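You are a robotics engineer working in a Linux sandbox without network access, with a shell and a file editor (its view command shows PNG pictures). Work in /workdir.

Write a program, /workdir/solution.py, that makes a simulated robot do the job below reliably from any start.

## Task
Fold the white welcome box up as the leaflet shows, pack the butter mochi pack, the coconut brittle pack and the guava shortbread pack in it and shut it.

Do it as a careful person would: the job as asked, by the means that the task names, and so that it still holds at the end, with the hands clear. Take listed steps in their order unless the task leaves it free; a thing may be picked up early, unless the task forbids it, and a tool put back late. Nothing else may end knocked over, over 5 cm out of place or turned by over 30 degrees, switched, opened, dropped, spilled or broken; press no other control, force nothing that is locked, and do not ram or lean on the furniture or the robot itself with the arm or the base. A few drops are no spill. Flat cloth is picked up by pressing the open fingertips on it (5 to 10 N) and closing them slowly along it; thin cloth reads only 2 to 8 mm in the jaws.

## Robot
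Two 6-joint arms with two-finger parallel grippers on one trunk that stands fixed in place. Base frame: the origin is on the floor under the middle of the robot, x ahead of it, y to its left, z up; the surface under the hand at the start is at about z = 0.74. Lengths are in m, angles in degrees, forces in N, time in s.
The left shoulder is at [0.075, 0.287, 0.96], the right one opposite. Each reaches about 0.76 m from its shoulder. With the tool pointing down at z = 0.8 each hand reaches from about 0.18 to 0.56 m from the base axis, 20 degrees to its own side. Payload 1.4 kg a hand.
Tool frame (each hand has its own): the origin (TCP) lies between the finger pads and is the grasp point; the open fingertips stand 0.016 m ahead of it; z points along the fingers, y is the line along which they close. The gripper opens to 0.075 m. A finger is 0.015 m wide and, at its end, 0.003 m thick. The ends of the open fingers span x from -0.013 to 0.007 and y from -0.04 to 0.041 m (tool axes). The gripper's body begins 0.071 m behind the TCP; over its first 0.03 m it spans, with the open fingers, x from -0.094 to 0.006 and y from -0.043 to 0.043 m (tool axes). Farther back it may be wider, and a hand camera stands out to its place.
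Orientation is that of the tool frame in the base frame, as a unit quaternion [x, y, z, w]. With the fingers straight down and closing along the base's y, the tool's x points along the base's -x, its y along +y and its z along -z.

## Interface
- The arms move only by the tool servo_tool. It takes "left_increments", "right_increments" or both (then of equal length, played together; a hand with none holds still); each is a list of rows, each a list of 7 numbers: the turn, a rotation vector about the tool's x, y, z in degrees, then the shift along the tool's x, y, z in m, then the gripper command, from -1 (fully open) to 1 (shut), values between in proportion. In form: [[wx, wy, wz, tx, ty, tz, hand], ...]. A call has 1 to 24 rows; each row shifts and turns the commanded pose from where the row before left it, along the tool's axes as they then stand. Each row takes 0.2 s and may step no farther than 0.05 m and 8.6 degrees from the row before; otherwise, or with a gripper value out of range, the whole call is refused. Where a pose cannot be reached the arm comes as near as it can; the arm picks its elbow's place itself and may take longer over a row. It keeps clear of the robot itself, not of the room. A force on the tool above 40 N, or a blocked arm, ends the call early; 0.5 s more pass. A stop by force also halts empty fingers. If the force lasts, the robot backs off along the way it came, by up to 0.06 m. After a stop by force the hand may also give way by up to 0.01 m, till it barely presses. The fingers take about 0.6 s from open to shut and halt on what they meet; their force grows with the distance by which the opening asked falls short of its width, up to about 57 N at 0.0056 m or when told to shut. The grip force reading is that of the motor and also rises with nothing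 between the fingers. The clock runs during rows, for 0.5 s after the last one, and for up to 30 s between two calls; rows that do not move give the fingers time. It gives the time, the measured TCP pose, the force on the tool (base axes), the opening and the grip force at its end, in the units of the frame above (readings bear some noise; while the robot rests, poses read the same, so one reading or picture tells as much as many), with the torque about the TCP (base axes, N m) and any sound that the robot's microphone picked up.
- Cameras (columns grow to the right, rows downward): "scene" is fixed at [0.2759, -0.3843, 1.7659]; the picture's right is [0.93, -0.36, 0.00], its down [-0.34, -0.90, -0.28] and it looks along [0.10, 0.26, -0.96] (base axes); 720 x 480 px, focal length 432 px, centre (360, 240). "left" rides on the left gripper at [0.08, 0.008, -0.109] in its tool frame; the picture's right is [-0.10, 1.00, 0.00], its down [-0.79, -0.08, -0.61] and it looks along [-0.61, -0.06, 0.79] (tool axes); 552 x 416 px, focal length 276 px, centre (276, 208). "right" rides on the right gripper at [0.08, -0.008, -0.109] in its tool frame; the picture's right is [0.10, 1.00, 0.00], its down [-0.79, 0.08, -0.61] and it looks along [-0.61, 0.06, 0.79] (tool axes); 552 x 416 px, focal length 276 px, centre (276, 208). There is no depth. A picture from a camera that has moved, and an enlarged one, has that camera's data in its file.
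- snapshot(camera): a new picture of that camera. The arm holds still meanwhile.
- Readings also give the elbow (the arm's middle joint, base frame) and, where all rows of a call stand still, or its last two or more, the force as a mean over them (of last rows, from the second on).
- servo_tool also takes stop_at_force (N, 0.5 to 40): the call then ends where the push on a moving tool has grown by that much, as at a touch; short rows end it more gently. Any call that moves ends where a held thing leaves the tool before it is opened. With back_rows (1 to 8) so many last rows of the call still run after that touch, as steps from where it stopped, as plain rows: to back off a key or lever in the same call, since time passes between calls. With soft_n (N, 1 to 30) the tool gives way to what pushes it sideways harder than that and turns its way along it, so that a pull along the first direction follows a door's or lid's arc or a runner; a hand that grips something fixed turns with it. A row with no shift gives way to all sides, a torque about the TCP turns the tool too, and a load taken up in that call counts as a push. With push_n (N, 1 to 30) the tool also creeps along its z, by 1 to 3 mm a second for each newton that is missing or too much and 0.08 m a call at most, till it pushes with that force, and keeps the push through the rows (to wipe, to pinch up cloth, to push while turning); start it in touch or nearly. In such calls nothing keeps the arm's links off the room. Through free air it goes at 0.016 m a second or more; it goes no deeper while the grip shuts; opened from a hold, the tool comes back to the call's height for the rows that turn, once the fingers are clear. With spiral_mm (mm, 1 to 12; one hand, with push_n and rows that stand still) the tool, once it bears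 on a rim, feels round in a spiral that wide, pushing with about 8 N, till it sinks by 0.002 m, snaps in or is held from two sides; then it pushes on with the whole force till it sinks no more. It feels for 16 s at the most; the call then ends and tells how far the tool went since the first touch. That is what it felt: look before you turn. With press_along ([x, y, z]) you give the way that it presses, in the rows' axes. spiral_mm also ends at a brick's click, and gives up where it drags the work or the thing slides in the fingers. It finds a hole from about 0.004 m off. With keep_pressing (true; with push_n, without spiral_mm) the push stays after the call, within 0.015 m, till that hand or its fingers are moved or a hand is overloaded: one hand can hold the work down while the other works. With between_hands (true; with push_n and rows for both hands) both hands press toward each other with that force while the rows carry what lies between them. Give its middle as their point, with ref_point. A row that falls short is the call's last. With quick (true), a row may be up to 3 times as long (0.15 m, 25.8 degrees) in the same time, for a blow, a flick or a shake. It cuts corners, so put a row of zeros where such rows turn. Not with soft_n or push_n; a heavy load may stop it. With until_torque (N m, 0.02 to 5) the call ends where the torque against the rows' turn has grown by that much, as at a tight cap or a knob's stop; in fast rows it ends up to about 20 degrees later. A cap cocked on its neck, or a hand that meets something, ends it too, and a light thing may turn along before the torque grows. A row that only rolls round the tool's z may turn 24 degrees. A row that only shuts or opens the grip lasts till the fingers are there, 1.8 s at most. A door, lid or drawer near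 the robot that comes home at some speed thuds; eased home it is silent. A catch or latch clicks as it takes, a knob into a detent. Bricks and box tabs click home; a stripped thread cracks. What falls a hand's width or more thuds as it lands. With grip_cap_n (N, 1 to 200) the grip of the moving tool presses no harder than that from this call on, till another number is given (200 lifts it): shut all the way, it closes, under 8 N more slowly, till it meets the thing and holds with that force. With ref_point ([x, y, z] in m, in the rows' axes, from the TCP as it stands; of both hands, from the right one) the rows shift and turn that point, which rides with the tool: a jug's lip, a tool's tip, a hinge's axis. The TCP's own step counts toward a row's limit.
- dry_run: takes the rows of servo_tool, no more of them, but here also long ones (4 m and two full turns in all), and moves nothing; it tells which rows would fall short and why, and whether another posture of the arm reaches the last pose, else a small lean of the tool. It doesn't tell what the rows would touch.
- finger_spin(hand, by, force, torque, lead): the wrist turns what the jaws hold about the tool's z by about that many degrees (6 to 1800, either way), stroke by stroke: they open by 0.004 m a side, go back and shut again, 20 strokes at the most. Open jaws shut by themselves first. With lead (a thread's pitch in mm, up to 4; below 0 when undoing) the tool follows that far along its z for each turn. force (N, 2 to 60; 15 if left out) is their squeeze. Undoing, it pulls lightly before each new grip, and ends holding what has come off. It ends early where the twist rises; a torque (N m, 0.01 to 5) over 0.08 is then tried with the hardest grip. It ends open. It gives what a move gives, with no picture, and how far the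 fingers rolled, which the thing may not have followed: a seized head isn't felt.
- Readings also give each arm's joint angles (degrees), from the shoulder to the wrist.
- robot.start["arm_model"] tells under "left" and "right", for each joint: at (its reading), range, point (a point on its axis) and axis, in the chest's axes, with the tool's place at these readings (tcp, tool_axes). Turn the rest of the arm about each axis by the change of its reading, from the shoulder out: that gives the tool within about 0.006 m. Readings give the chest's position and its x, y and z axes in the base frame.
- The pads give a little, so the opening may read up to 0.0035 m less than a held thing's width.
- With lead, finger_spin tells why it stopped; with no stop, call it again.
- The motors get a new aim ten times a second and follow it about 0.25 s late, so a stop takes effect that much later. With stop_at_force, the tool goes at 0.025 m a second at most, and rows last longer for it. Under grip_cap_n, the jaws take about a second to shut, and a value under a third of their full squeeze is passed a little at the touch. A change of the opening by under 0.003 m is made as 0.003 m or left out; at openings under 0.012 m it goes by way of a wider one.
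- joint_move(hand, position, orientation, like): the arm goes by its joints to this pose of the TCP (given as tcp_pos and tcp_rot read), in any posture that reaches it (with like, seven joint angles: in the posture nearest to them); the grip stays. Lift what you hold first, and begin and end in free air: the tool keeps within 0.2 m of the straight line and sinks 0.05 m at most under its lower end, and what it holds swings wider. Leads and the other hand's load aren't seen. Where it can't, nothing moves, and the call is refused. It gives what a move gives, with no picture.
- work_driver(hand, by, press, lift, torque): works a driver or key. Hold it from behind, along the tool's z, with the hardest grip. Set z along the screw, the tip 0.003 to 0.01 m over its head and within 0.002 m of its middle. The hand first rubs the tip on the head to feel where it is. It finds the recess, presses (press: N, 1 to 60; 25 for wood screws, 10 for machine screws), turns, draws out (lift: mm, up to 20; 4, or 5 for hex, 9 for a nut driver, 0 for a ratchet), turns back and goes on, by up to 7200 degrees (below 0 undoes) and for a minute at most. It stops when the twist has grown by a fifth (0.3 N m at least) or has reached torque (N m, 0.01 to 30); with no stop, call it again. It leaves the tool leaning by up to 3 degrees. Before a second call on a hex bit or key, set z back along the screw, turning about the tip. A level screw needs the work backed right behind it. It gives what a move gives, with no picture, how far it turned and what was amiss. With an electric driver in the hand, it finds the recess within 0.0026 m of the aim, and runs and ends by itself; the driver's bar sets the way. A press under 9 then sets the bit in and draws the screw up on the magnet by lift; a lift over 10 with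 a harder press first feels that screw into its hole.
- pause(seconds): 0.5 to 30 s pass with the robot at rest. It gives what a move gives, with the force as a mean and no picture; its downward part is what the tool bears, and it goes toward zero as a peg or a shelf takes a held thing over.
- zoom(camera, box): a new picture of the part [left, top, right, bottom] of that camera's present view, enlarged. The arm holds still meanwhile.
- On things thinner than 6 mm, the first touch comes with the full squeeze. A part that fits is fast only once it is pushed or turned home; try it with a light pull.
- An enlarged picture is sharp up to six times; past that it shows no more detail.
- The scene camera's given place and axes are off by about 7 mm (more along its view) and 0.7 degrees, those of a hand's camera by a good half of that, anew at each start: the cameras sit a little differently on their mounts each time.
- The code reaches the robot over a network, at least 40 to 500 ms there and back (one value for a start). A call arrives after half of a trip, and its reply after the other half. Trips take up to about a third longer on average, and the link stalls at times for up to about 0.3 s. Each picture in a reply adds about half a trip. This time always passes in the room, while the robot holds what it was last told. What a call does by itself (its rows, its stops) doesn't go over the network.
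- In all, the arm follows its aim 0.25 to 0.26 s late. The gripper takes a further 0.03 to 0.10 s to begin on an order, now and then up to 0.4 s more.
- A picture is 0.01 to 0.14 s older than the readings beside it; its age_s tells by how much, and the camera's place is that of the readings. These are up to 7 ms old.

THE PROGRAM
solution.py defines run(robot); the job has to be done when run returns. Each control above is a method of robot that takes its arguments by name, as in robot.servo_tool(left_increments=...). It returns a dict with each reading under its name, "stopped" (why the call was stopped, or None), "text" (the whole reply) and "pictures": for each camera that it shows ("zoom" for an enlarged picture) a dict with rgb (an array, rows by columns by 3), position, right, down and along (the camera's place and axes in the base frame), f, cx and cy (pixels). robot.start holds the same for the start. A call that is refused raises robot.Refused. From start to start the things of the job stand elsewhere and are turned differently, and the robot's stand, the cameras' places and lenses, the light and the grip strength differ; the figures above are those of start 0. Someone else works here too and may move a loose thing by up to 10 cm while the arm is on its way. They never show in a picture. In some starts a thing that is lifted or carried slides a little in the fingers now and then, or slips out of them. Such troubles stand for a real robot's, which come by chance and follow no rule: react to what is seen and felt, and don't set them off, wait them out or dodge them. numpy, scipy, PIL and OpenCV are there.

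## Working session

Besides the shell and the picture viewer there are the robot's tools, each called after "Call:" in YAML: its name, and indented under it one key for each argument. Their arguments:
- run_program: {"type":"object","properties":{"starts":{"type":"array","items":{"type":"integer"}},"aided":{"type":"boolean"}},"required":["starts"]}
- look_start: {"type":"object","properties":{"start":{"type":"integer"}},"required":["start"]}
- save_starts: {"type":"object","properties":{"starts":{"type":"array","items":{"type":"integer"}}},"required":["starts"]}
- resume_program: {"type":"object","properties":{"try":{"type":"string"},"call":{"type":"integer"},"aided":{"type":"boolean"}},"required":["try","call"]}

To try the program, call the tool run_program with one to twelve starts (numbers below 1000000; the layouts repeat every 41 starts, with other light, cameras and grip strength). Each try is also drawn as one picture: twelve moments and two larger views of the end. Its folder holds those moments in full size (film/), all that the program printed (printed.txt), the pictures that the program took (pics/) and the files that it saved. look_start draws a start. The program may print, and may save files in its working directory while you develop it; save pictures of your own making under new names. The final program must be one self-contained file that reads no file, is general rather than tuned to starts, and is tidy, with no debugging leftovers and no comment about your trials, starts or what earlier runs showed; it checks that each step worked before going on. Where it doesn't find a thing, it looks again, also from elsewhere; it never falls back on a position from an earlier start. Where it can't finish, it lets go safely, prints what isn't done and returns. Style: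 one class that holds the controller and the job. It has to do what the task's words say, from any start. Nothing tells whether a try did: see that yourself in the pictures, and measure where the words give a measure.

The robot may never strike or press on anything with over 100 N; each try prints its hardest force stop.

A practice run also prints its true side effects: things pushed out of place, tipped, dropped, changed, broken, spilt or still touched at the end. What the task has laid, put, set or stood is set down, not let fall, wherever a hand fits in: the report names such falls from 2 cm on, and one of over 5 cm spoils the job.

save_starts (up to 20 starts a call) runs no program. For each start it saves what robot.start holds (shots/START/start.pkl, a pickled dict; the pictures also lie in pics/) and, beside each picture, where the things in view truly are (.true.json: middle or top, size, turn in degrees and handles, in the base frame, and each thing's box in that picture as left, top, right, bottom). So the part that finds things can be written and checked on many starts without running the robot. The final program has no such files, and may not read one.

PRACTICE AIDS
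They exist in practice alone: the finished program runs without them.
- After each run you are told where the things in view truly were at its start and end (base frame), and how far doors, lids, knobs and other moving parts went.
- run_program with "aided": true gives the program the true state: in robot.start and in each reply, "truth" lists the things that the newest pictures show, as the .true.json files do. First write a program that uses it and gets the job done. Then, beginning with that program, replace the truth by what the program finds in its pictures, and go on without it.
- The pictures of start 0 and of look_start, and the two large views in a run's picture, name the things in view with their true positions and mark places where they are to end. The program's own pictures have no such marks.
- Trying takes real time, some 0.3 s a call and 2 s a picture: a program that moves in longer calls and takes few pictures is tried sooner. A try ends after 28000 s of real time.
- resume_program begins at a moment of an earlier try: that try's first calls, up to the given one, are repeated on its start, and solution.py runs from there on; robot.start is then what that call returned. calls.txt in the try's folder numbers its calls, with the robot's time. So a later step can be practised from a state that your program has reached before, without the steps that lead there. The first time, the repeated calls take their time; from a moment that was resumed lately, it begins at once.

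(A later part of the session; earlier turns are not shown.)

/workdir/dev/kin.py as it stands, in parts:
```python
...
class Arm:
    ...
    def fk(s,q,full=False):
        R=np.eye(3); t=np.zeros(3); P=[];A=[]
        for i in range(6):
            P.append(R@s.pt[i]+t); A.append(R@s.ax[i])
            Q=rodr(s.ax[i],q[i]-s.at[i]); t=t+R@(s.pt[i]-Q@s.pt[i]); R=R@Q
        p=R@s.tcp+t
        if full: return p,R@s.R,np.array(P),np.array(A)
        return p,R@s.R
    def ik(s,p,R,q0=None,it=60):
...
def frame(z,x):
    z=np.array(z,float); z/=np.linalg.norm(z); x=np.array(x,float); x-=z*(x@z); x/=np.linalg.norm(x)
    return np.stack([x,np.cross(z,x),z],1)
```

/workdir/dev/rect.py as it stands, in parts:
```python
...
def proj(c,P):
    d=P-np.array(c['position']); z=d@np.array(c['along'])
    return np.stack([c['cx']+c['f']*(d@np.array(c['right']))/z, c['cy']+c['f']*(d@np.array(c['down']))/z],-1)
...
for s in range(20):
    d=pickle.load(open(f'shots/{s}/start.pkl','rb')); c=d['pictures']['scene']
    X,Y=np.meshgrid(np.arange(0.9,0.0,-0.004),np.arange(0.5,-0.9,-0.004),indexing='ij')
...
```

Call:
run_program:
  starts: [2]
  aided: true

```text
start 2: the program ran to its end; ended at 24 s after 21 calls; force stops 2, the hardest at 42 N; side effects: wb box is still touched; picture: runs/005_start2/film.png
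truly, at the start (base frame, m): white welcome box middle [0.478, -0.1, 0.741], turned 169.0 degrees; butter mochi pack middle [0.445, 0.218, 0.751], turned -91.0 degrees; white welcome box inside top [0.478, -0.102, 0.743], turned 169.0 degrees; coconut brittle pack middle [0.611, 0.229, 0.749], turned -109.0 degrees; guava shortbread pack middle [0.529, 0.146, 0.75], turned -87.0 degrees; white welcome box right side middle [0.369, -0.078, 0.741], turned to 0.0 degrees (shut 90.0, open 0.0); white welcome box right back ear middle [0.347, -0.191, 0.741], turned to 0.0 degrees (shut 90.0, open 0.0); white welcome box right front ear middle [0.392, 0.037, 0.741], turned to -0.0 degrees (shut 90.0, open 0.0); white welcome box back wall middle [0.455, -0.213, 0.741], turned to -0.0 degrees (shut 90.0, open 0.0); white welcome box front wall middle [0.501, 0.014, 0.741], turned to -0.0 degrees (shut 90.0, open 0.0); white welcome box right lid wing middle [0.334, -0.305, 0.741], turned to 0.0 degrees (shut 90.0, open 0.0); white welcome box wall top middle [0.506, 0.041, 0.741], turned to -0.0 degrees (shut 90.0, open 0.0); white welcome box inner wall middle [0.511, 0.067, 0.741], turned to 0.0 degrees (shut 90.0, open 0.0); white welcome box lid middle [0.434, -0.322, 0.741], turned to 0.0 degrees (shut 90.0, open 0.0); white welcome box left side middle [0.587, -0.121, 0.741], turned to 0.0 degrees (shut 90.0, open 0.0); white welcome box left back ear middle [0.564, -0.234, 0.741], turned to 0.0 degrees (shut 90.0, open 0.0)
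truly, at the end (base frame, m): white welcome box middle [0.491, -0.111, 0.741], turned 168.0 degrees; butter mochi pack middle [0.445, 0.218, 0.751], turned -91.0 degrees; white welcome box inside top [0.49, -0.113, 0.743], turned 168.0 degrees; coconut brittle pack middle [0.611, 0.229, 0.749], turned -109.0 degrees; guava shortbread pack middle [0.529, 0.146, 0.75], turned -87.0 degrees; white welcome box right side middle [0.382, -0.088, 0.742], turned to 0.0 degrees (shut 90.0, open 0.0); white welcome box front wall middle [0.515, 0.002, 0.742], turned to 0.0 degrees (shut 90.0, open 0.0); white welcome box right back ear middle [0.359, -0.201, 0.742], turned to 0.0 degrees (shut 90.0, open 0.0); white welcome box wall top middle [0.521, 0.029, 0.742], turned to -0.0 degrees (shut 90.0, open 0.0); white welcome box left side middle [0.599, -0.134, 0.742], turned to 0.0 degrees (shut 90.0, open 0.0); white welcome box inner wall middle [0.526, 0.055, 0.742], turned to -0.0 degrees (shut 90.0, open 0.0); white welcome box right front ear middle [0.407, 0.027, 0.742], turned to 0.0 degrees (shut 90.0, open 0.0); white welcome box left front ear middle [0.623, -0.019, 0.742], turned to 0.0 degrees (shut 90.0, open 0.0); white welcome box back wall middle [0.467, -0.224, 0.741], turned to -0.0 degrees (shut 90.0, open 0.0); white welcome box left back ear middle [0.575, -0.247, 0.742], turned to 0.0 degrees (shut 90.0, open 0.0); white welcome box right lid wing middle [0.344, -0.315, 0.742], turned to 0.0 degrees (shut 90.0, open 0.0)
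truly, parts that move: white welcome box right side turns from 90 (shut) to 0 (open) degrees: 0 at the start, 0 to 0 on the way, 0 at the end; white welcome box right back ear turns from 90 (shut) to 0 (open) degrees: 0 at the start, 0 to 0 on the way, 0 at the end; white welcome box right front ear turns from 90 (shut) to 0 (open) degrees: -0 at the start, -0 to -0 on the way, 0 at the end; white welcome box back wall turns from 90 (shut) to 0 (open) degrees: -0 at the start, -0 to -0 on the way, -0 at the end; white welcome box front wall turns from 90 (shut) to 0 (open) degrees: -0 at the start, -0 to -0 on the way, 0 at the end; white welcome box right lid wing turns from 90 (shut) to 0 (open) degrees: 0 at the start, 0 to 0 on the way, 0 at the end; white welcome box wall top turns from 90 (shut) to 0 (open) degrees: -0 at the start, -0 to -0 on the way, -0 at the end; white welcome box inner wall turns from 90 (shut) to 0 (open) degrees: 0 at the start, 0 to 0 on the way, -0 at the end
8.0 0 rs=0 fw=0 rbe=0 wt=-0 ls=0 iw=-0 rfe=0 lfe=0 bw=-0 lbe=0 rlw=0
STOP stopped in row 1 (right hand): the force on the tool passed its limit at 40 N (the readings are from after the stop); the commanded pose is now the measured one
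right t 17.0 p [ 0.3237 -0.1042  0.7554] z [ 0.522 -0.125 -0.844] x [-0.179 -0.983  0.035] F [-3.0, 2.1, 3.4] w 0.0 q [54.6, 33.8, 0.0, 127.6, 5.2, 120.0, -29.3]
   ['stops so far: 2, the hardest at 42 N', 'stopped in row 1 (right hand): the force on the tool passed its limit at 40 N (the readings are from after the stop); the commanded pose is now the measured one']
 t 17.0 box [0.491, -0.111, 0.742] 168.0 0 rs=0 fw=0 rbe=0 wt=-0 ls=0 iw=-0 rfe=0 lfe=0 bw=-0 lbe=0 rlw=0
right t 18.7 p [ 0.3398 -0.1074  0.7599] z [ 0.527 -0.129 -0.84 ] x [-0.185 -0.982  0.035] F [-2.0, -2.8, 0.5] w 0.0 q [52.1, 33.8, 0.0, 126.1, 5.3, 119.7, -31.7]
   ['stops so far: 2, the hardest at 42 N']
10 t 18.7 box [0.491, -0.111, 0.741] 168.0 0 rs=0 fw=0 rbe=0 wt=-0 ls=0 iw=-0 rfe=0 lfe=0 bw=-0 lbe=0 rlw=0
right t 19.8 p [ 0.3415 -0.1057  0.7656] z [ 0.527 -0.129 -0.84 ] x [-0.185 -0.982  0.035] F [-0.2, 0.5, -2.6] w 0.0 q [52.0, 33.0, 0.0, 125.5, 6.7, 119.7, -31.8]
   ['stops so far: 2, the hardest at 42 N']
20 t 19.8 box [0.491, -0.111, 0.741] 168.0 0 rs=0 fw=0 rbe=0 wt=-0 ls=0 iw=-0 rfe=0 lfe=0 bw=-0 lbe=0 rlw=0
right t 20.9 p [ 0.3458 -0.1071  0.7763] z [ 0.527 -0.132 -0.839] x [-0.188 -0.982  0.036] F [0.0, -0.6, -3.2] w 0.0 q [51.4, 31.3, 0.0, 124.9, 8.6, 119.6, -32.5]
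   ['stops so far: 2, the hardest at 42 N']
35 t 20.9 box [0.491, -0.111, 0.741] 168.0 0 rs=0 fw=0 rbe=0 wt=-0 ls=0 iw=-0 rfe=0 lfe=0 bw=-0 lbe=0 rlw=0
right t 22.0 p [ 0.3533 -0.1084  0.7842] z [ 0.527 -0.129 -0.84 ] x [-0.185 -0.982  0.035] F [-1.2, 0.0, -2.2] w 0.0 q [50.2, 30.2, 0.0, 124.0, 10.0, 119.2, -33.8]
   ['stops so far: 2, the hardest at 42 N']
50 t 22.0 box [0.491, -0.111, 0.741] 168.0 0 rs=0 fw=0 rbe=0 wt=-0 ls=0 iw=-0 rfe=0 lfe=0 bw=-0 lbe=0 rlw=0
right t 23.1 p [ 0.3567 -0.109   0.7855] z [ 0.529 -0.13  -0.839] x [-0.188 -0.982  0.034] F [-0.4, 0.3, -3.5] w 0.0 q [49.7, 30.2, 0.0, 123.6, 10.1, 119.1, -34.3]
   ['stops so far: 2, the hardest at 42 N']
70 t 23.1 box [0.491, -0.111, 0.741] 168.0 0 rs=0 fw=0 rbe=0 wt=-0 ls=0 iw=-0 rfe=0 lfe=0 bw=-0 lbe=0 rlw=0
 t 23.1 box [0.491, -0.111, 0.741] 168.0 0 rs=0 fw=0 rbe=0 wt=-0 ls=0 iw=-0 rfe=0 lfe=0 bw=-0 lbe=0 rlw=0
 t 23.1 box [0.491, -0.111, 0.741] 168.0 0 rs=0 fw=0 rbe=0 wt=-0 ls=0 iw=-0 rfe=0 lfe=0 bw=-0 lbe=0 rlw=0
```

```bash
cd /workdir; head -c 4500 runs/005_start2/printed.txt
```

```text
start t 0.0 box [0.478, -0.1, 0.741] 169.0 0 rs=0 rbe=0 rfe=-0 bw=-0 fw=-0 rlw=0 wt=-0 iw=0 l=0 ls=0 lbe=0
left t 3.5 p [ 0.4849 -0.0651  0.8334] z [ 0.438 -0.364 -0.822] x [-0.635  0.522 -0.569] F [-5.7, 6.6, 1.0] w 0.0 q [40.7, 49.0, 0.0, 72.5, 23.7, 90.6, 1.1]
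right t 3.5 p [ 0.316  -0.1028  0.8335] z [ 0.548 -0.107 -0.83 ] x [-0.194 -0.981 -0.002] F [-0.4, 0.7, -0.1] w 0.0 q [56.1, 18.4, 0.0, 126.9, 19.9, 121.0, -26.8]
left t 5.0 p [ 0.485  -0.0666  0.7673] z [ 0.436 -0.366 -0.822] x [-0.633  0.524 -0.569] F [-2.5, 2.9, 2.8] w 0.0 q [40.9, 55.7, 0.0, 76.1, 13.5, 90.6, 1.1]
right t 5.0 p [ 0.3158 -0.099   0.7693] z [ 0.551 -0.105 -0.828] x [-0.188 -0.982 -0.   ] F [0.3, -0.7, 2.2] w 0.0 q [56.6, 30.4, 0.0, 129.3, 5.6, 121.1, -26.5]
left t 6.1 p [ 0.4854 -0.0648  0.7607] z [ 0.438 -0.363 -0.823] x [-0.634  0.524 -0.569] F [-6.4, 4.5, 3.5] w 0.0 q [40.7, 56.3, 0.0, 76.7, 12.2, 90.5, 1.0]
left t 7.2 p [ 0.487  -0.0667  0.7592] z [ 0.442 -0.37  -0.817] x [-0.63   0.52  -0.576] F [-6.6, 4.9, 7.3] w 0.0 q [40.7, 56.7, 0.0, 76.5, 11.6, 90.5, 1.0]
left t 8.3 p [ 0.4901 -0.0695  0.7576] z [ 0.459 -0.385 -0.801] x [-0.619  0.509 -0.599] F [-3.8, 2.8, 13.6] w 0.0 q [40.7, 56.8, 0.0, 77.4, 9.0, 90.5, 1.0]
left t 9.4 p [ 0.4942 -0.0731  0.7553] z [ 0.488 -0.416 -0.768] x [-0.593  0.488 -0.641] F [-5.5, 4.1, 23.4] w 0.0 q [40.6, 56.7, 0.0, 79.9, 3.6, 90.1, 1.0]
right t 10.6 p [ 0.3155 -0.1009  0.7605] z [ 0.551 -0.104 -0.828] x [-0.193 -0.981 -0.005] F [-0.7, 0.5, 2.1] w 0.0 q [56.4, 32.0, 0.0, 129.9, 3.3, 121.1, -26.6]
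right t 11.7 p [ 0.3151 -0.1011  0.7558] z [ 0.549 -0.107 -0.829] x [-0.191 -0.981  0.   ] F [0.1, -1.3, 2.3] w 0.0 q [56.5, 32.9, 0.0, 129.9, 2.7, 121.2, -26.5]
right t 12.8 p [ 0.3156 -0.1016  0.7542] z [ 0.555 -0.112 -0.824] x [-0.193 -0.981  0.004] F [-4.9, -2.0, 8.7] w 0.0 q [56.5, 33.5, 0.0, 129.8, 2.3, 121.5, -26.6]
 t 12.8 box [0.489, -0.11, 0.741] 168.0 0 rs=0 fw=0 wt=-0 rbe=0 ls=0 iw=-0 rfe=0 lfe=0 bw=0 lbe=0 rlw=0
right t 14.4 p [ 0.319  -0.1034  0.7534] z [ 0.54  -0.119 -0.834] x [-0.186 -0.982  0.019] F [-20.7, 4.2, 22.1] w 0.0 q [55.6, 33.8, 0.0, 129.0, 3.2, 120.8, -27.9]
 t 14.4 box [0.489, -0.11, 0.741] 168.0 0 rs=0 fw=0 wt=-0 rbe=0 ls=0 iw=-0 rfe=0 lfe=0 bw=0 lbe=0 rlw=0
STOP stopped in row 1 (right hand): the force on the tool passed its limit at 42 N (the readings are from after the stop); the commanded pose is now the measured one
right t 15.7 p [ 0.3213 -0.1037  0.7559] z [ 0.54  -0.123 -0.833] x [-0.184 -0.983  0.026] F [-0.3, -0.1, 2.3] w 0.0 q [55.4, 33.6, 0.0, 128.5, 4.0, 121.0, -28.3]
   ['stops so far: 1, the hardest at 42 N', 'stopped in row 1 (right hand): the force on the tool passed its limit at 42 N (the readings are from after the stop); the commanded pose is now the measured one']
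 t 15.7 box [0.49, -0.111, 0.742] 168.0 0 rs=0 fw=0 rbe=0 wt=-0 ls=0 iw=-0 rfe=0 lfe=0 bw=-0 lbe=0 rlw=0
STOP stopped in row 1 (right hand): the force on the tool passed its limit at 40 N (the readings are from after the stop); the commanded pose is now the measured one
right t 17.0 p [ 0.3237 -0.1042  0.7554] z [ 0.522 -0.125 -0.844] x [-0.179 -0.983  0.035] F [-3.0, 2.1, 3.4] w 0.0 q [54.6, 33.8, 0.0, 127.6, 5.2, 120.0, -29.3]
   ['stops so far: 2, the hardest at 42 N', 'stopped in row 1 (right hand): the force on the tool passed its limit at 40 N (the readings are from after the stop); the commanded pose is now the measured one']
 t 17.0 box [0.491, -0.111, 0.742] 168.0 0 rs=0 fw=0 rbe=0 wt=-0 ls=0 iw=-0 rfe=0 lfe=0 bw=-0 lbe=0 rlw=0
right t 18.7 p [ 0.3398 -0.1074  0.7599] z [ 0.527 -0.129 -0.84 ] x [-0.185 -0.982  0.035] F [-2.0, -2.8, 0.5] w 0.0 q [52.1, 33.8, 0.0, 126.1, 5.3, 119.7, -31.7]
   ['stops so far: 2, the hardest at 42 N']
10 t 18.7 box [0.491, -0.111, 0.741] 168.0 0 rs=0 fw=0 rbe=0 wt=-0 ls=0 iw=-0 rfe=0 lfe=0 bw=-0 lbe=0 rlw=0
right t 19.8 p [ 0.3415 -0.1057  0.7656] z [ 0.527 -0.129 -0.84 ] x [-0.185 -0.982  0.035] F [-0.2, 0.5, -2.6] w 0.0 q [52.0, 33.0, 0.0, 125.5, 6.7, 119.7, -31.8]
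   ['stops so far: 2, the hardest at 42 N']
20 t 19.8 box [0.491, -0.111, 0.741] 168.0 0 rs=0 fw=0 rbe=0 wt=-0 ls=0 iw=-0 rfe=0 lfe=0 bw=-0 lbe=0 rlw=0
right t 20.9 p [ 0.3458 -0.1071  0.7763] z [ 0.527 -0.132 -0.839] x [-0.188 -0.982  0.036] F [0.0, -0.6, -3.2] w 0.0 q [51.4, 31.3, 0.0, 124.9, 8.6, 119.6, -32.5]
   ['stops so far: 2, the hardest at 42 N']
35 t 20.9 box [0.491, -0.111, 0.741] 168.0 0 rs=0 fw=0 rbe=0 wt=-0 ls=0 iw=-0 rfe=0 lfe=0 bw=-0 lbe=0 rlw=0
right t 22.0 p [ 0.3533 -0.1084  0.7842
```

View /workdir/runs/005_start2/film.png

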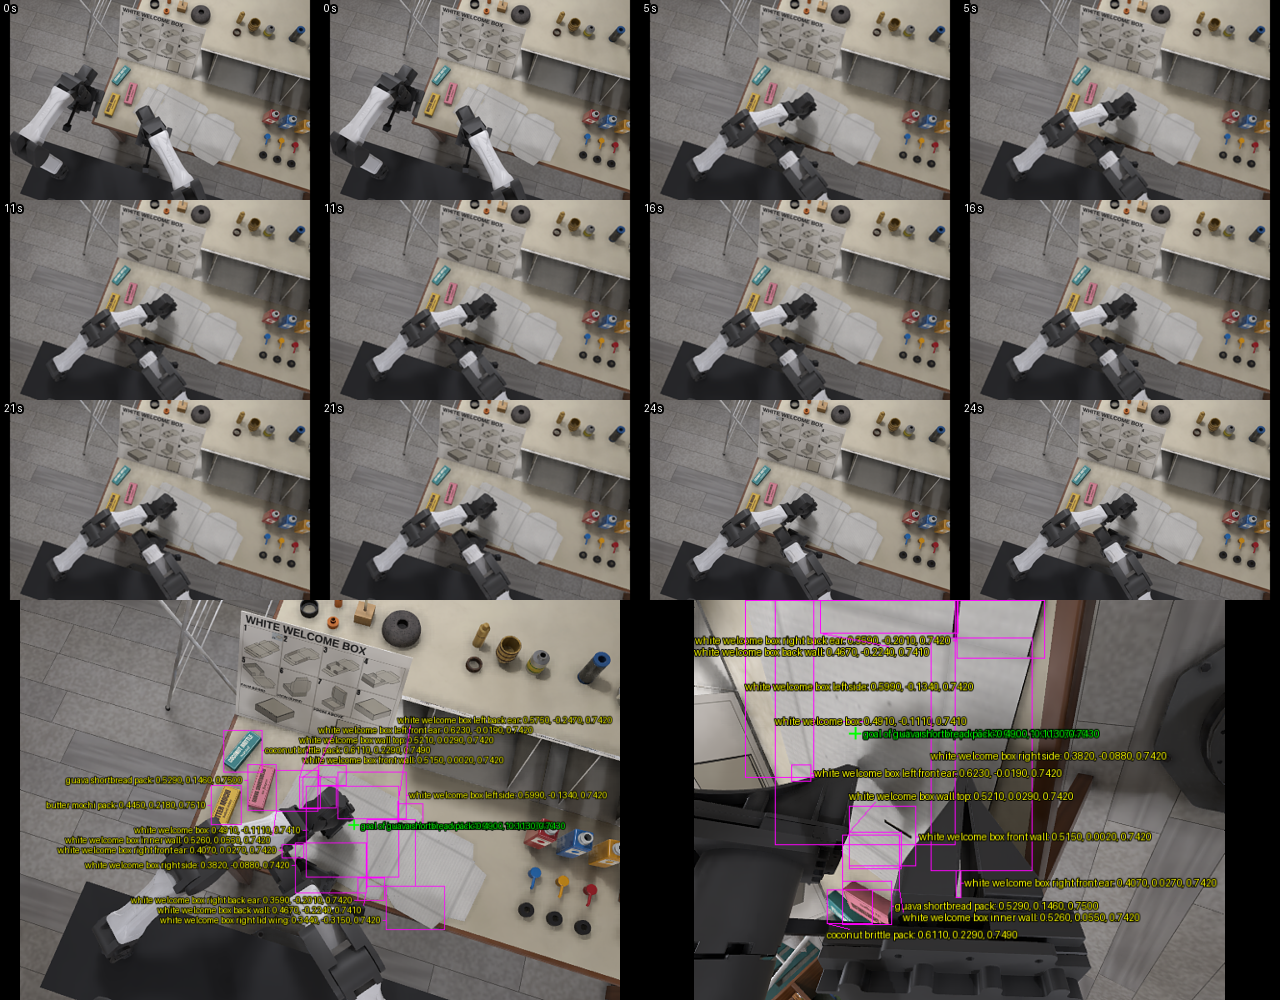

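```bash
cd /workdir; cat > dev/lib.py <<'EOF'
import numpy as np, pickle, os
from scipy.spatial.transform import Rotation as Rot
from kin import *
np.set_printoptions(precision=4,suppress=True,linewidth=200)
HS=('left','right')
class Bot:
    def __init__(s,robot,name=None):
        s.r=robot; s.st=robot.start
        if robot.start['t']>0:
            s.__dict__.update(pickle.load(open('/workdir/ckpt/%s.pkl'%name,'rb'))); s.st=robot.start; return
        s.g={h:-1 for h in HS}; s.cmd={h:s.pose(h) for h in HS}
        s.arm={h:Arm(robot.start['arm_model'][h],np.array(robot.start['chest position'])) for h in HS}
        s.cam0={k:dict(v) for k,v in robot.start['pictures'].items()}
    def save(s,name):
        os.makedirs('/workdir/ckpt',exist_ok=True)
        pickle.dump({k:v for k,v in s.__dict__.items() if k!='r'},open('/workdir/ckpt/%s.pkl'%name,'wb')); print('ckpt',name,'t',s.st['t'])
    def pose(s,h): return np.array(s.st[h+'_tcp_pos']),Rot.from_quat(s.st[h+'_tcp_rot']).as_matrix()
    def q(s,h): return np.radians(np.array(s.st[h+'_joint angles'])[[0,1,3,4,5,6]])
    def rows(s,h,way,n=None,step=0.03,ang=7):
        p0,R0=s.cmd[h]; rows=[]
        for w in way:
            p,R,g=(list(w)+[None,None])[:3]
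            p=p0 if p is None else np.array(p,float); R=R0 if R is None else R
            if g is not None: s.g[h]=g
            rv=Rot.from_matrix(R0.T@R).as_rotvec()
            m=n or int(max(1,np.ceil(np.linalg.norm(p-p0)/step),np.ceil(np.degrees(np.linalg.norm(rv))/ang)))
            for i in range(m):
                Ri=R0@Rot.from_rotvec(rv*i/m).as_matrix()
                rows.append([float(x) for x in (*np.degrees(rv/m),*(Ri.T@(p-p0)/m),s.g[h])])
            p0,R0=p,R
        s.cmd[h]=(p0,R0)
        return rows
    def go(s,left=None,right=None,step=0.03,ang=7,n=None,**kw):
        rr={h:s.rows(h,w,n,step,ang) for h,w in(('left',left),('right',right)) if w}
        m=max(len(r) for r in rr.values())
        for h in rr: rr[h]+=[[0]*6+[s.g[h]]]*(m-len(rr[h]))
        for i in range(0,m,24):
            s.st=s.r.servo_tool(**{h+'_increments':r[i:i+24] for h,r in rr.items()},**kw)
            if s.st['stopped']:
                print('STOP',s.st['stopped'])
                for h in rr: s.cmd[h]=s.pose(h)
                break
        return s.st
    def show(s,*hs):
        for h in hs or HS:
            p,R=s.pose(h); pc,Rc=s.cmd[h]
            print(h[0],'p',p,'err',((p-pc)*1000).round(1),Rot.from_matrix(R@Rc.T).as_rotvec(degrees=True).round(1),'F',s.st[h+'_force'],'w',s.st[h+'_grip_width'])
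        extra=[l for l in s.st['text'].split('\n') if not l.startswith(('left','right','t:','chest','stops so','stopped in'))]
        if extra: print('  ',extra)
    def zoom_at(s,P,size,cam='scene',c=None):
        c=c or s.cam0[cam]
        d=np.array(P)-c['position']; z=d@c['along']; u=c['cx']+c['f']*(d@c['right'])/z; v=c['cy']+c['f']*(d@c['down'])/z
        H,W=c['rgb'].shape[:2]
        h=min(H/2,c['f']*size/z/2); w=h*W/H
        u=np.clip(u,w,W-w); v=np.clip(v,h,H-h)
        return s.r.zoom(camera=cam,box=[int(u-w),int(v-h),int(u+w),int(v+h)])
    def truth(s,rep=None):
        rep=rep or s.st
        return {t['name'].replace('white welcome box','').strip() or 'box':t for t in rep.get('truth',[])}
    def ang(s,tag='',rep=None):
        T=s.truth(rep); b=T.get('box',{})
        print(tag,'t',s.st['t'],'box',b.get('centre'),b.get('yaw'),b.get('tilt'),' '.join('%s=%.0f'%(''.join(w[0] for w in n.split()),t['now']) for n,t in sorted(T.items()) if abs(t.get('now',0))>0.5))
    def boxframe(s,rep=None):
        b=s.truth(rep)['box']; y=np.radians(b['yaw'])
        R=np.array([[np.cos(y),-np.sin(y),0],[np.sin(y),np.cos(y),0],[0,0,1]]); c=np.array([*b['centre'][:2],0.74])
        return (lambda x,y,z=0: c+R@np.array([x,y,z])/1000), R
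def az(a,el=0):
    a,el=np.radians(a),np.radians(el); return np.array([np.cos(a)*np.cos(el),np.sin(a)*np.cos(el),np.sin(el)])
def tip(p,R,y=0,x=-0.002): return np.array(p)-R@np.array([x,y,0.016])
def Z(z): return np.array([0,0,z/1000])
EOF
cat > solution.py <<'EOF'
import sys; sys.path.insert(0,'/workdir/dev')
from lib import *
def run(robot):
    b=Bot(robot); b.ang('start')
    R=frame(az(0,-65),[0,-1,0]); P=np.array([0.345,-0.18,0.74]); h='right'
    def rep():
        b.show(h); A=b.arm[h]; q=b.q(h); qc,e=A.ik(*b.cmd[h],q)
        p,RR,Pj,Ax=A.fk(q,True)
        tau=np.cross(Ax,p-Pj)@np.array(b.st[h+'_force'])+Ax@np.array(b.st[h+'_wrist_torque'])
        print('      fkerr',((p-b.pose(h)[0])*1000).round(1),'dq',np.degrees(q-qc).round(1),'tau',tau.round(2),'T',b.st[h+'_wrist_torque'])
    b.go(right=[(tip(P+Z(60),R),R,1)]); rep()
    for z in (20,5,0,-4,-8,-12,-16):
        b.go(right=[(tip(P+Z(z),R),)]); rep()
    b.go(right=[(None,)]); rep()
    b.go(right=[(tip(P+Z(-16)+[0,0.008,0],R),)]); rep()
    b.go(right=[(tip(P+Z(-16)+[0,-0.008,0],R),)]); rep()
    b.go(right=[(tip(P+Z(20),R),)]); rep()
    b.save('x')
EOF
```

```text
(no output)
```

Call:
run_program:
  starts: [5]
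  aided: true

```text
start 5: the program ran to its end; ended at 13 s after 12 calls; force stops 4, the hardest at 46 N; side effects: none; picture: runs/006_start5/film.png
truly, at the start (base frame, m): white welcome box middle [0.519, -0.19, 0.741], turned 170.0 degrees; butter mochi pack middle [0.431, 0.134, 0.751], turned 91.0 degrees; white welcome box inside top [0.519, -0.191, 0.743], turned 170.0 degrees; coconut brittle pack middle [0.577, 0.183, 0.749], turned -99.0 degrees; guava shortbread pack middle [0.583, 0.083, 0.75], turned -98.0 degrees; white welcome box right side middle [0.41, -0.171, 0.741], turned to 0.0 degrees (shut 90.0, open 0.0); white welcome box right front ear middle [0.43, -0.056, 0.741], turned to -0.0 degrees (shut 90.0, open 0.0); white welcome box inner wall middle [0.547, -0.022, 0.741], turned to 0.0 degrees (shut 90.0, open 0.0); white welcome box right back ear middle [0.391, -0.285, 0.741], turned to 0.0 degrees (shut 90.0, open 0.0); white welcome box wall top middle [0.543, -0.049, 0.741], turned to -0.0 degrees (shut 90.0, open 0.0); white welcome box front wall middle [0.538, -0.076, 0.741], turned to -0.0 degrees (shut 90.0, open 0.0); white welcome box back wall middle [0.5, -0.304, 0.741], turned to -0.0 degrees (shut 90.0, open 0.0); white welcome box right lid wing middle [0.382, -0.399, 0.741], turned to 0.0 degrees (shut 90.0, open 0.0); white welcome box left front ear middle [0.648, -0.092, 0.741], turned to -0.0 degrees (shut 90.0, open 0.0)
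truly, at the end (base frame, m): white welcome box middle [0.519, -0.19, 0.741], turned 170.0 degrees; butter mochi pack middle [0.431, 0.134, 0.751], turned 91.0 degrees; white welcome box inside top [0.519, -0.191, 0.743], turned 170.0 degrees; coconut brittle pack middle [0.577, 0.183, 0.749], turned -99.0 degrees; guava shortbread pack middle [0.583, 0.083, 0.75], turned -98.0 degrees; white welcome box right side middle [0.41, -0.171, 0.741], turned to 0.0 degrees (shut 90.0, open 0.0); white welcome box right back ear middle [0.391, -0.285, 0.741], turned to 0.0 degrees (shut 90.0, open 0.0); white welcome box right front ear middle [0.43, -0.056, 0.741], turned to -0.0 degrees (shut 90.0, open 0.0); white welcome box back wall middle [0.5, -0.304, 0.741], turned to -0.0 degrees (shut 90.0, open 0.0); white welcome box right lid wing middle [0.382, -0.399, 0.741], turned to 0.0 degrees (shut 90.0, open 0.0); white welcome box front wall middle [0.538, -0.076, 0.741], turned to -0.0 degrees (shut 90.0, open 0.0); white welcome box wall top middle [0.543, -0.049, 0.741], turned to -0.0 degrees (shut 90.0, open 0.0); white welcome box inner wall middle [0.547, -0.022, 0.741], turned to 0.0 degrees (shut 90.0, open 0.0); white welcome box lid middle [0.482, -0.413, 0.741], turned to 0.0 degrees (shut 90.0, open 0.0); white welcome box left side middle [0.628, -0.208, 0.741], turned to 0.0 degrees (shut 90.0, open 0.0); white welcome box left back ear middle [0.609, -0.322, 0.741], turned to 0.0 degrees (shut 90.0, open 0.0)
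truly, parts that move: white welcome box right side turns from 90 (shut) to 0 (open) degrees: 0 at the start, 0 to 0 on the way, 0 at the end; white welcome box right front ear turns from 90 (shut) to 0 (open) degrees: -0 at the start, -0 to -0 on the way, -0 at the end; white welcome box inner wall turns from 90 (shut) to 0 (open) degrees: 0 at the start, 0 to 0 on the way, 0 at the end; white welcome box right back ear turns from 90 (shut) to 0 (open) degrees: 0 at the start, 0 to 0 on the way, 0 at the end; white welcome box wall top turns from 90 (shut) to 0 (open) degrees: -0 at the start, -0 to -0 on the way, -0 at the end; white welcome box front wall turns from 90 (shut) to 0 (open) degrees: -0 at the start, -0 to -0 on the way, -0 at the end; white welcome box back wall turns from 90 (shut) to 0 (open) degrees: -0 at the start, -0 to -0 on the way, -0 at the end; white welcome box right lid wing turns from 90 (shut) to 0 (open) degrees: 0 at the start, 0 to 0 on the way, 0 at the end
-0.5 -0.3 -0.1] dq [ 0.2 -0.1  0.1  0.1  0.2  0.3] tau [-0.06 -0.31 -0.23 -0.06  0.15 -0.06] T [-0.05, 0.02, 0.0]
r p [ 0.3382 -0.1822  0.752 ] err [-0.  -0.2  1.5] [-0.1 -0.2 -0.2] F [-1.2, 0.2, 4.5] w 0.0
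      fkerr [-0.6 -0.1 -0.3] dq [ 0.1 -0.3  0.   0.4  0.2  0.2] tau [ 0.2  -1.07 -0.38 -0.08  0.15 -0.01] T [0.07, 0.03, 0.0]
r p [ 0.3381 -0.1829  0.7504] err [-0.1 -0.9  3.9] [-0.7 -0.4 -0.2] F [-13.6, 2.9, 27.4] w 0.0
      fkerr [-0.   0.3  0.1] dq [ 0.4 -0.8 -0.1  1.1  1.   0.2] tau [ 2.48 -5.66 -0.45  0.41  0.47  0.05] T [0.23, 0.06, 0.08]
STOP stopped in row 1 (right hand): the force on the tool passed its limit at 43 N (the readings are from after the stop); the commanded pose is now the measured one
r p [ 0.3402 -0.1832  0.7514] err [0. 0. 0.] [0. 0. 0.] F [-5.7, 3.1, 14.5] w 0.0
      fkerr [-0.4 -0.  -0. ] dq [ 0.  -0.1  0.1 -0.1 -0.  -0. ] tau [ 1.63 -3.46 -1.21 -0.27  0.12 -0.08] T [0.16, 0.07, 0.1]
STOP stopped in row 1 (right hand): the force on the tool passed its limit at 45 N (the readings are from after the stop); the commanded pose is now the measured one
r p [ 0.3403 -0.1828  0.7517] err [0. 0. 0.] [0. 0. 0.] F [-6.2, 2.1, 10.6] w 0.0
      fkerr [-0.4 -0.7 -0.2] dq [-0.1 -0.   0.1  0.  -0.  -0. ] tau [ 1.37 -2.24 -0.19  0.1   0.02  0.05] T [0.16, 0.01, 0.06]
r p [ 0.3404 -0.1828  0.7517] err [0.1 0.  0. ] [0. 0. 0.] F [-7.4, 2.9, 11.2] w 0.0
      fkerr [-0.6 -0.4 -0.3] dq [-0.1 -0.   0.1  0.  -0.1 -0. ] tau [ 1.71 -2.33 -0.11  0.14 -0.07  0.1 ] T [0.14, -0.03, 0.03]
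STOP stopped in row 1 (right hand): the force on the tool passed its limit at 46 N (the readings are from after the stop); the commanded pose is now the measured one
r p [ 0.3401 -0.1822  0.7519] err [0. 0. 0.] [0. 0. 0.] F [-4.6, 3.1, 7.6] w 0.0
      fkerr [-0.2 -0.6  0.1] dq [-0.  -0.   0.1 -0.1  0.1  0. ] tau [ 1.42 -1.69 -0.43 -0.01 -0.02 -0.02] T [-0.05, 0.02, 0.01]
STOP stopped in row 1 (right hand): the force on the tool passed its limit at 44 N (the readings are from after the stop); the commanded pose is now the measured one
r p [ 0.3402 -0.1824  0.7518] err [0. 0. 0.] [0. 0. 0.] F [-6.2, 2.6, 7.5] w 0.0
      fkerr [0.2 0.3 0.3] dq [ 0.  -0.1 -0.   0.  -0.   0. ] tau [ 1.45 -1.42  0.18  0.23 -0.07  0.09] T [0.01, -0.02, -0.01]
r p [ 0.3387 -0.1843  0.7719] err [ 0.5 -2.3 -2.6] [-0.1  0.1 -0. ] F [0.8, 1.3, -4.1] w 0.0
      fkerr [-0.5 -0.3  0. ] dq [-0.4  0.5  0.4 -0.8 -0.1 -0.3] tau [ 0.3   0.76  0.   -0.16 -0.46  0.04] T [0.01, -0.06, 0.03]
ckpt x t 12.8
```

```bash
cd /workdir; ls ckpt; head -c 2500 $(ls -d runs/* | tail -1)/printed.txt
```

```text
x.pkl
start t 0.0 box [0.519, -0.19, 0.741] 170.0 0 
r p [ 0.3387 -0.1815  0.8154] err [0.5 0.5 0.9] [ 0.1 -0.2 -0.3] F [0.4, 1.9, 0.4] w 0.0
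      fkerr [-0.4 -0.1 -0.2] dq [ 0.1 -0.  -0.2  0.2  0.2  0.4] tau [ 0.4  -0.28 -0.65 -0.3  -0.13  0.02] T [-0.06, 0.01, -0.08]
r p [ 0.3377 -0.1809  0.7757] err [-0.5  1.1  1.2] [-0.  -0.2 -0.2] F [-0.2, -0.6, 2.3] w 0.0
      fkerr [-0.1 -0.2  0.1] dq [ 0.3 -0.3 -0.1  0.3  0.3  0.5] tau [-0.15 -0.46 -0.13  0.06  0.29 -0.06] T [-0.08, 0.02, -0.01]
r p [ 0.3384 -0.1819  0.76  ] err [0.2 0.1 0.5] [-0.  -0.1 -0.2] F [0.1, 0.6, 2.6] w 0.0
      fkerr [-0.4  0.  -0.2] dq [ 0.1 -0.  -0.   0.   0.2  0.3] tau [ 0.13 -0.72 -0.57 -0.17  0.12 -0.04] T [-0.04, 0.06, -0.03]
r p [ 0.3377 -0.1816  0.7548] err [-0.5  0.4  0.3] [-0.1 -0.1 -0.1] F [0.3, -0.1, 1.2] w 0.0
      fkerr [-0.5 -0.3 -0.1] dq [ 0.2 -0.1  0.1  0.1  0.2  0.3] tau [-0.06 -0.31 -0.23 -0.06  0.15 -0.06] T [-0.05, 0.02, 0.0]
r p [ 0.3382 -0.1822  0.752 ] err [-0.  -0.2  1.5] [-0.1 -0.2 -0.2] F [-1.2, 0.2, 4.5] w 0.0
      fkerr [-0.6 -0.1 -0.3] dq [ 0.1 -0.3  0.   0.4  0.2  0.2] tau [ 0.2  -1.07 -0.38 -0.08  0.15 -0.01] T [0.07, 0.03, 0.0]
r p [ 0.3381 -0.1829  0.7504] err [-0.1 -0.9  3.9] [-0.7 -0.4 -0.2] F [-13.6, 2.9, 27.4] w 0.0
      fkerr [-0.   0.3  0.1] dq [ 0.4 -0.8 -0.1  1.1  1.   0.2] tau [ 2.48 -5.66 -0.45  0.41  0.47  0.05] T [0.23, 0.06, 0.08]
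STOP stopped in row 1 (right hand): the force on the tool passed its limit at 43 N (the readings are from after the stop); the commanded pose is now the measured one
r p [ 0.3402 -0.1832  0.7514] err [0. 0. 0.] [0. 0. 0.] F [-5.7, 3.1, 14.5] w 0.0
      fkerr [-0.4 -0.  -0. ] dq [ 0.  -0.1  0.1 -0.1 -0.  -0. ] tau [ 1.63 -3.46 -1.21 -0.27  0.12 -0.08] T [0.16, 0.07, 0.1]
STOP stopped in row 1 (right hand): the force on the tool passed its limit at 45 N (the readings are from after the stop); the commanded pose is now the measured one
r p [ 0.3403 -0.1828  0.7517] err [0. 0. 0.] [0. 0. 0.] F [-6.2, 2.1, 10.6] w 0.0
      fkerr [-0.4 -0.7 -0.2] dq [-0.1 -0.   0.1  0.  -0.  -0. ] tau [ 1.37 -2.24 -0.19  0.1   0.02  0.05] T [0.16, 0.01, 0.06]
r p [ 0.3404 -0.1828  0.7517] err [0.1 0.  0. ] [0. 0. 0.] F [-7.4, 2.9, 11.2] w 0.0
      fkerr [-0.6 -0.4 -0.3] dq [-0.1 -0.   0.1  0.  -0.1 -0. ] tau [ 1.71 -2.33 -0.11  0.14 -0.07  0.1 ] T [0.14, -0.03, 0.03]
STOP stopped in row 1 (right hand): the force on the tool passed its limit at 46 N (the readings are from after the stop); the commanded pose is now the measured one
r p [
```

```bash
cd /workdir; cat >> dev/lib.py <<'EOF'
def touch(b,h,depth=0.02,f=4,d=(0,0,-1),step=0.0012):
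    p,R=b.cmd[h]
    st=b.go(**{h:[(p+np.array(d)*depth,)]},step=step,stop_at_force=f)
    return st['stopped']
def by(b,h,d,**kw): return b.go(**{h:[(b.cmd[h][0]+np.array(d)/1000,)]},**kw)
EOF
cat > solution.py <<'EOF'
import sys; sys.path.insert(0,'/workdir/dev')
from lib import *
def run(robot):
    b=Bot(robot); b.ang('start')
    B,Rb=b.boxframe()
    RL=frame(az(-42,-50),az(138))
    d=-Rb[:,0]
    RR=frame(d*np.sin(0.6)+np.array([0,0,-np.cos(0.6)]),Rb[:,1])
    b.go(left=[(tip(B(-10,-50,80),RL),RL,1)],right=[(tip(B(148,30,80),RR),RR,1)])
    b.go(left=[(tip(B(-10,-50,12),RL),)],right=[(tip(B(148,30,10),RR),)]); b.show()
    touch(b,'left'); b.show('left'); by(b,'left',[0,0,-1.5]); b.show('left'); b.ang()
    touch(b,'right'); b.show('right')
    b.save('a')
    p0=b.cmd['right'][0]+Z(0.5)
    robot.snapshot(camera='right')
    for x in (6,10,14,17):
        b.go(right=[(p0+d*x/1000,)]); b.show('right'); b.ang()
    robot.snapshot(camera='right')
    for a in (5,10,20,35,50,70):
        r=44.5; b.go(right=[(p0+d*(17+r-r*np.cos(np.radians(a)))/1000+Z(r*np.sin(np.radians(a))),)]); b.show('right'); b.ang(a)
    b.ang('',robot.snapshot(camera='right'))
EOF
```

```text
(no output)
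```

Call:
run_program:
  starts: [5]
  aided: true

```text
start 5: the program ran to its end; ended at 17 s after 18 calls; force stops 0; side effects: none; picture: runs/007_start5/film.png
truly, at the start (base frame, m): white welcome box middle [0.519, -0.19, 0.741], turned 170.0 degrees; butter mochi pack middle [0.431, 0.134, 0.751], turned 91.0 degrees; white welcome box inside top [0.519, -0.191, 0.743], turned 170.0 degrees; coconut brittle pack middle [0.577, 0.183, 0.749], turned -99.0 degrees; guava shortbread pack middle [0.583, 0.083, 0.75], turned -98.0 degrees; white welcome box right side middle [0.41, -0.171, 0.741], turned to 0.0 degrees (shut 90.0, open 0.0); white welcome box right front ear middle [0.43, -0.056, 0.741], turned to -0.0 degrees (shut 90.0, open 0.0); white welcome box inner wall middle [0.547, -0.022, 0.741], turned to 0.0 degrees (shut 90.0, open 0.0); white welcome box right back ear middle [0.391, -0.285, 0.741], turned to 0.0 degrees (shut 90.0, open 0.0); white welcome box wall top middle [0.543, -0.049, 0.741], turned to -0.0 degrees (shut 90.0, open 0.0); white welcome box front wall middle [0.538, -0.076, 0.741], turned to -0.0 degrees (shut 90.0, open 0.0); white welcome box back wall middle [0.5, -0.304, 0.741], turned to -0.0 degrees (shut 90.0, open 0.0); white welcome box right lid wing middle [0.382, -0.399, 0.741], turned to 0.0 degrees (shut 90.0, open 0.0); white welcome box left front ear middle [0.648, -0.092, 0.741], turned to -0.0 degrees (shut 90.0, open 0.0)
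truly, at the end (base frame, m): white welcome box middle [0.523, -0.191, 0.742], turned 170.0 degrees; butter mochi pack middle [0.431, 0.134, 0.751], turned 91.0 degrees; white welcome box inside top [0.523, -0.193, 0.743], turned 170.0 degrees; coconut brittle pack middle [0.577, 0.183, 0.749], turned -99.0 degrees; guava shortbread pack middle [0.583, 0.083, 0.75], turned -98.0 degrees; white welcome box front wall middle [0.543, -0.077, 0.742], turned to 0.0 degrees (shut 90.0, open 0.0); white welcome box right side middle [0.414, -0.173, 0.742], turned to -0.0 degrees (shut 90.0, open 0.0); white welcome box wall top middle [0.548, -0.05, 0.742], turned to -0.0 degrees (shut 90.0, open 0.0); white welcome box right back ear middle [0.395, -0.286, 0.742], turned to 0.0 degrees (shut 90.0, open 0.0); white welcome box inner wall middle [0.552, -0.024, 0.742], turned to -0.0 degrees (shut 90.0, open 0.0); white welcome box left front ear middle [0.652, -0.094, 0.742], turned to 0.0 degrees (shut 90.0, open 0.0); white welcome box right front ear middle [0.434, -0.057, 0.742], turned to 0.0 degrees (shut 90.0, open 0.0); white welcome box left side middle [0.633, -0.21, 0.742], turned to -0.0 degrees (shut 90.0, open 0.0); white welcome box back wall middle [0.504, -0.305, 0.742], turned to -0.0 degrees (shut 90.0, open 0.0); white welcome box right lid wing middle [0.385, -0.401, 0.742], turned to 0.0 degrees (shut 90.0, open 0.0); white welcome box left back ear middle [0.613, -0.324, 0.742], turned to 0.0 degrees (shut 90.0, open 0.0)
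truly, parts that move: white welcome box right side turns from 90 (shut) to 0 (open) degrees: 0 at the start, 0 to 0 on the way, -0 at the end; white welcome box right front ear turns from 90 (shut) to 0 (open) degrees: -0 at the start, -0 to -0 on the way, 0 at the end; white welcome box inner wall turns from 90 (shut) to 0 (open) degrees: 0 at the start, 0 to 0 on the way, -0 at the end; white welcome box right back ear turns from 90 (shut) to 0 (open) degrees: 0 at the start, 0 to 0 on the way, 0 at the end; white welcome box wall top turns from 90 (shut) to 0 (open) degrees: -0 at the start, -0 to -0 on the way, -0 at the end; white welcome box front wall turns from 90 (shut) to 0 (open) degrees: -0 at the start, -0 to -0 on the way, 0 at the end; white welcome box back wall turns from 90 (shut) to 0 (open) degrees: -0 at the start, -0 to -0 on the way, -0 at the end; white welcome box right lid wing turns from 90 (shut) to 0 (open) degrees: 0 at the start, 0 to 0 on the way, 0 at the end
start t 0.0 box [0.519, -0.19, 0.741] 170.0 0 
l p [ 0.5301 -0.1344  0.7655] err [1.4 0.2 2.5] [-0.   0.1  0.4] F [-0.3, -0.3, 1.7] w 0.0
r p [ 0.359  -0.1927  0.7643] err [0.2 1.5 1.1] [ 0.2 -0.1 -0.1] F [-0.6, 0.9, 3.6] w 0.0
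STOP stopped in row 1 (left hand): the force on the tool changed by as much as was asked; the commanded pose now lies on the row's line, as far along as the tool got
l p [ 0.5305 -0.1343  0.7659] err [0. 0. 0.] [0. 0. 0.] F [5.5, -5.4, 0.3] w 0.0
l p [ 0.5305 -0.1341  0.7651] err [0.  0.2 0.7] [0. 0. 0.] F [-8.0, 7.2, 1.4] w 0.0
 t 5.8 box [0.519, -0.19, 0.742] 170.0 0 
STOP stopped in row 13 (right hand): the force on the tool changed by as much as was asked; the commanded pose now lies on the row's line, as far along as the tool got
r p [ 0.3579 -0.1936  0.7501] err [0. 0. 0.] [0. 0. 0.] F [-2.7, -0.5, 2.9] w 0.0
ckpt a t 9.1
r p [ 0.3656 -0.1945  0.7516] err [1.8 0.1 1. ] [ 0.3 -0.3 -0.2] F [-1.8, -0.6, 0.9] w 0.0
 t 9.9 box [0.519, -0.19, 0.742] 170.0 0 
r p [ 0.3691 -0.1947  0.7519] err [1.4 0.6 1.3] [ 0.3 -0.5 -0.2] F [-2.4, -1.4, 3.0] w 0.0
 t 10.7 box [0.519, -0.19, 0.742] 170.0 0 
r p [ 0.3732 -0.1956  0.7516] err [1.5 0.4 1. ] [ 0.2 -0.5 -0.1] F [-3.6, -2.5, 5.7] w 0.0
 t 11.4 box [0.521, -0.19, 0.742] 170.0 0 
r p [ 0.3761 -0.1964  0.7519] err [1.5 0.2 1.3] [ 0.  -0.5 -0.2] F [-3.6, -0.3, 4.7] w 0.0
 t 12.2 box [0.523, -0.191, 0.742] 170.0 0 
r p [ 0.376  -0.1969  0.7534] err [ 1.2 -0.3 -1.1] [ 0.1 -0.3 -0.1] F [0.3, 0.9, -2.9] w 0.0
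5 t 13.1 box [0.523, -0.191, 0.742] 170.0 0 
r p [ 0.3756 -0.197   0.7578] err [ 0.3 -0.3 -0.5] [ 0.  -0.2 -0.1] F [-0.2, 0.2, -3.6] w 0.0
10 t 13.8 box [0.523, -0.191, 0.742] 170.0 0 
r p [ 0.3781 -0.1971  0.765 ] err [ 0.8 -0.1 -0.8] [ 0.1 -0.3 -0.2] F [-0.4, 0.4, -3.7] w 0.0
20 t 14.6 box [0.523, -0.191, 0.742] 170.0 0 
r p [ 0.3832 -0.1976  0.7744] err [ 0.6  0.3 -1.7] [ 0.1 -0.1 -0.2] F [-1.1, -0.4, -3.4] w 0.0
35 t 15.3 box [0.523, -0.191, 0.742] 170.0 0 
r p [ 0.3904 -0.1993  0.7851] err [0.1 0.  0.4] [ 0.1 -0.1 -0.2] F [-2.0, -1.2, -1.0] w 0.0
50 t 16.1 box [0.523, -0.191, 0.742] 170.0 0 
r p [ 0.4049 -0.2009  0.7923] err [ 1.4  0.7 -0.1] [ 0.1 -0.3 -0.3] F [-0.8, -0.7, -1.7] w 0.0
70 t 16.9 box [0.523, -0.191, 0.742] 170.0 0 
 t 16.9 box [0.523, -0.191, 0.742] 170.0 0
```

```bash
cd /workdir; cat >> dev/lib.py <<'EOF'
def press(b,h,F=8,step=1.5,mx=25,v=False):
    for i in range(int(mx/step)):
        by(b,h,[0,0,-step])
        if v: b.show(h)
        if b.st[h+'_force'][2]>F: return True
    print('no touch'); return False
EOF
cat > solution.py <<'EOF'
import sys; sys.path.insert(0,'/workdir/dev')
from lib import *
def run(robot):
    b=Bot(robot); b.ang('start')
    B,Rb=b.boxframe()
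    RL=frame(az(-42,-50),az(138))
    d=-Rb[:,0]
    RR=frame(d*np.sin(0.6)+np.array([0,0,-np.cos(0.6)]),Rb[:,1])
    b.go(left=[(tip(B(-10,-50,80),RL),RL,1)],right=[(tip(B(144,30,80),RR),RR,1)])
    b.go(left=[(tip(B(-10,-50,10),RL),)],right=[(tip(B(144,30,4),RR),)])
    press(b,'left',12); b.show('left'); b.ang()
    press(b,'right',6,1); b.show('right')
    b.save('a')
    p0=b.cmd['right'][0]+Z(1)
    robot.snapshot(camera='right')
    for x in (6,10,14,17):
        b.go(right=[(p0+d*x/1000,)]); b.show('right'); b.ang()
    robot.snapshot(camera='right')
    for a in (5,10,20,35,50,70):
        r=44.5; b.go(right=[(p0+d*(17+r-r*np.cos(np.radians(a)))/1000+Z(r*np.sin(np.radians(a))),)]); b.show('right'); b.ang(a)
    b.ang('',robot.snapshot(camera='right'))
EOF
```

```text
(no output)
```

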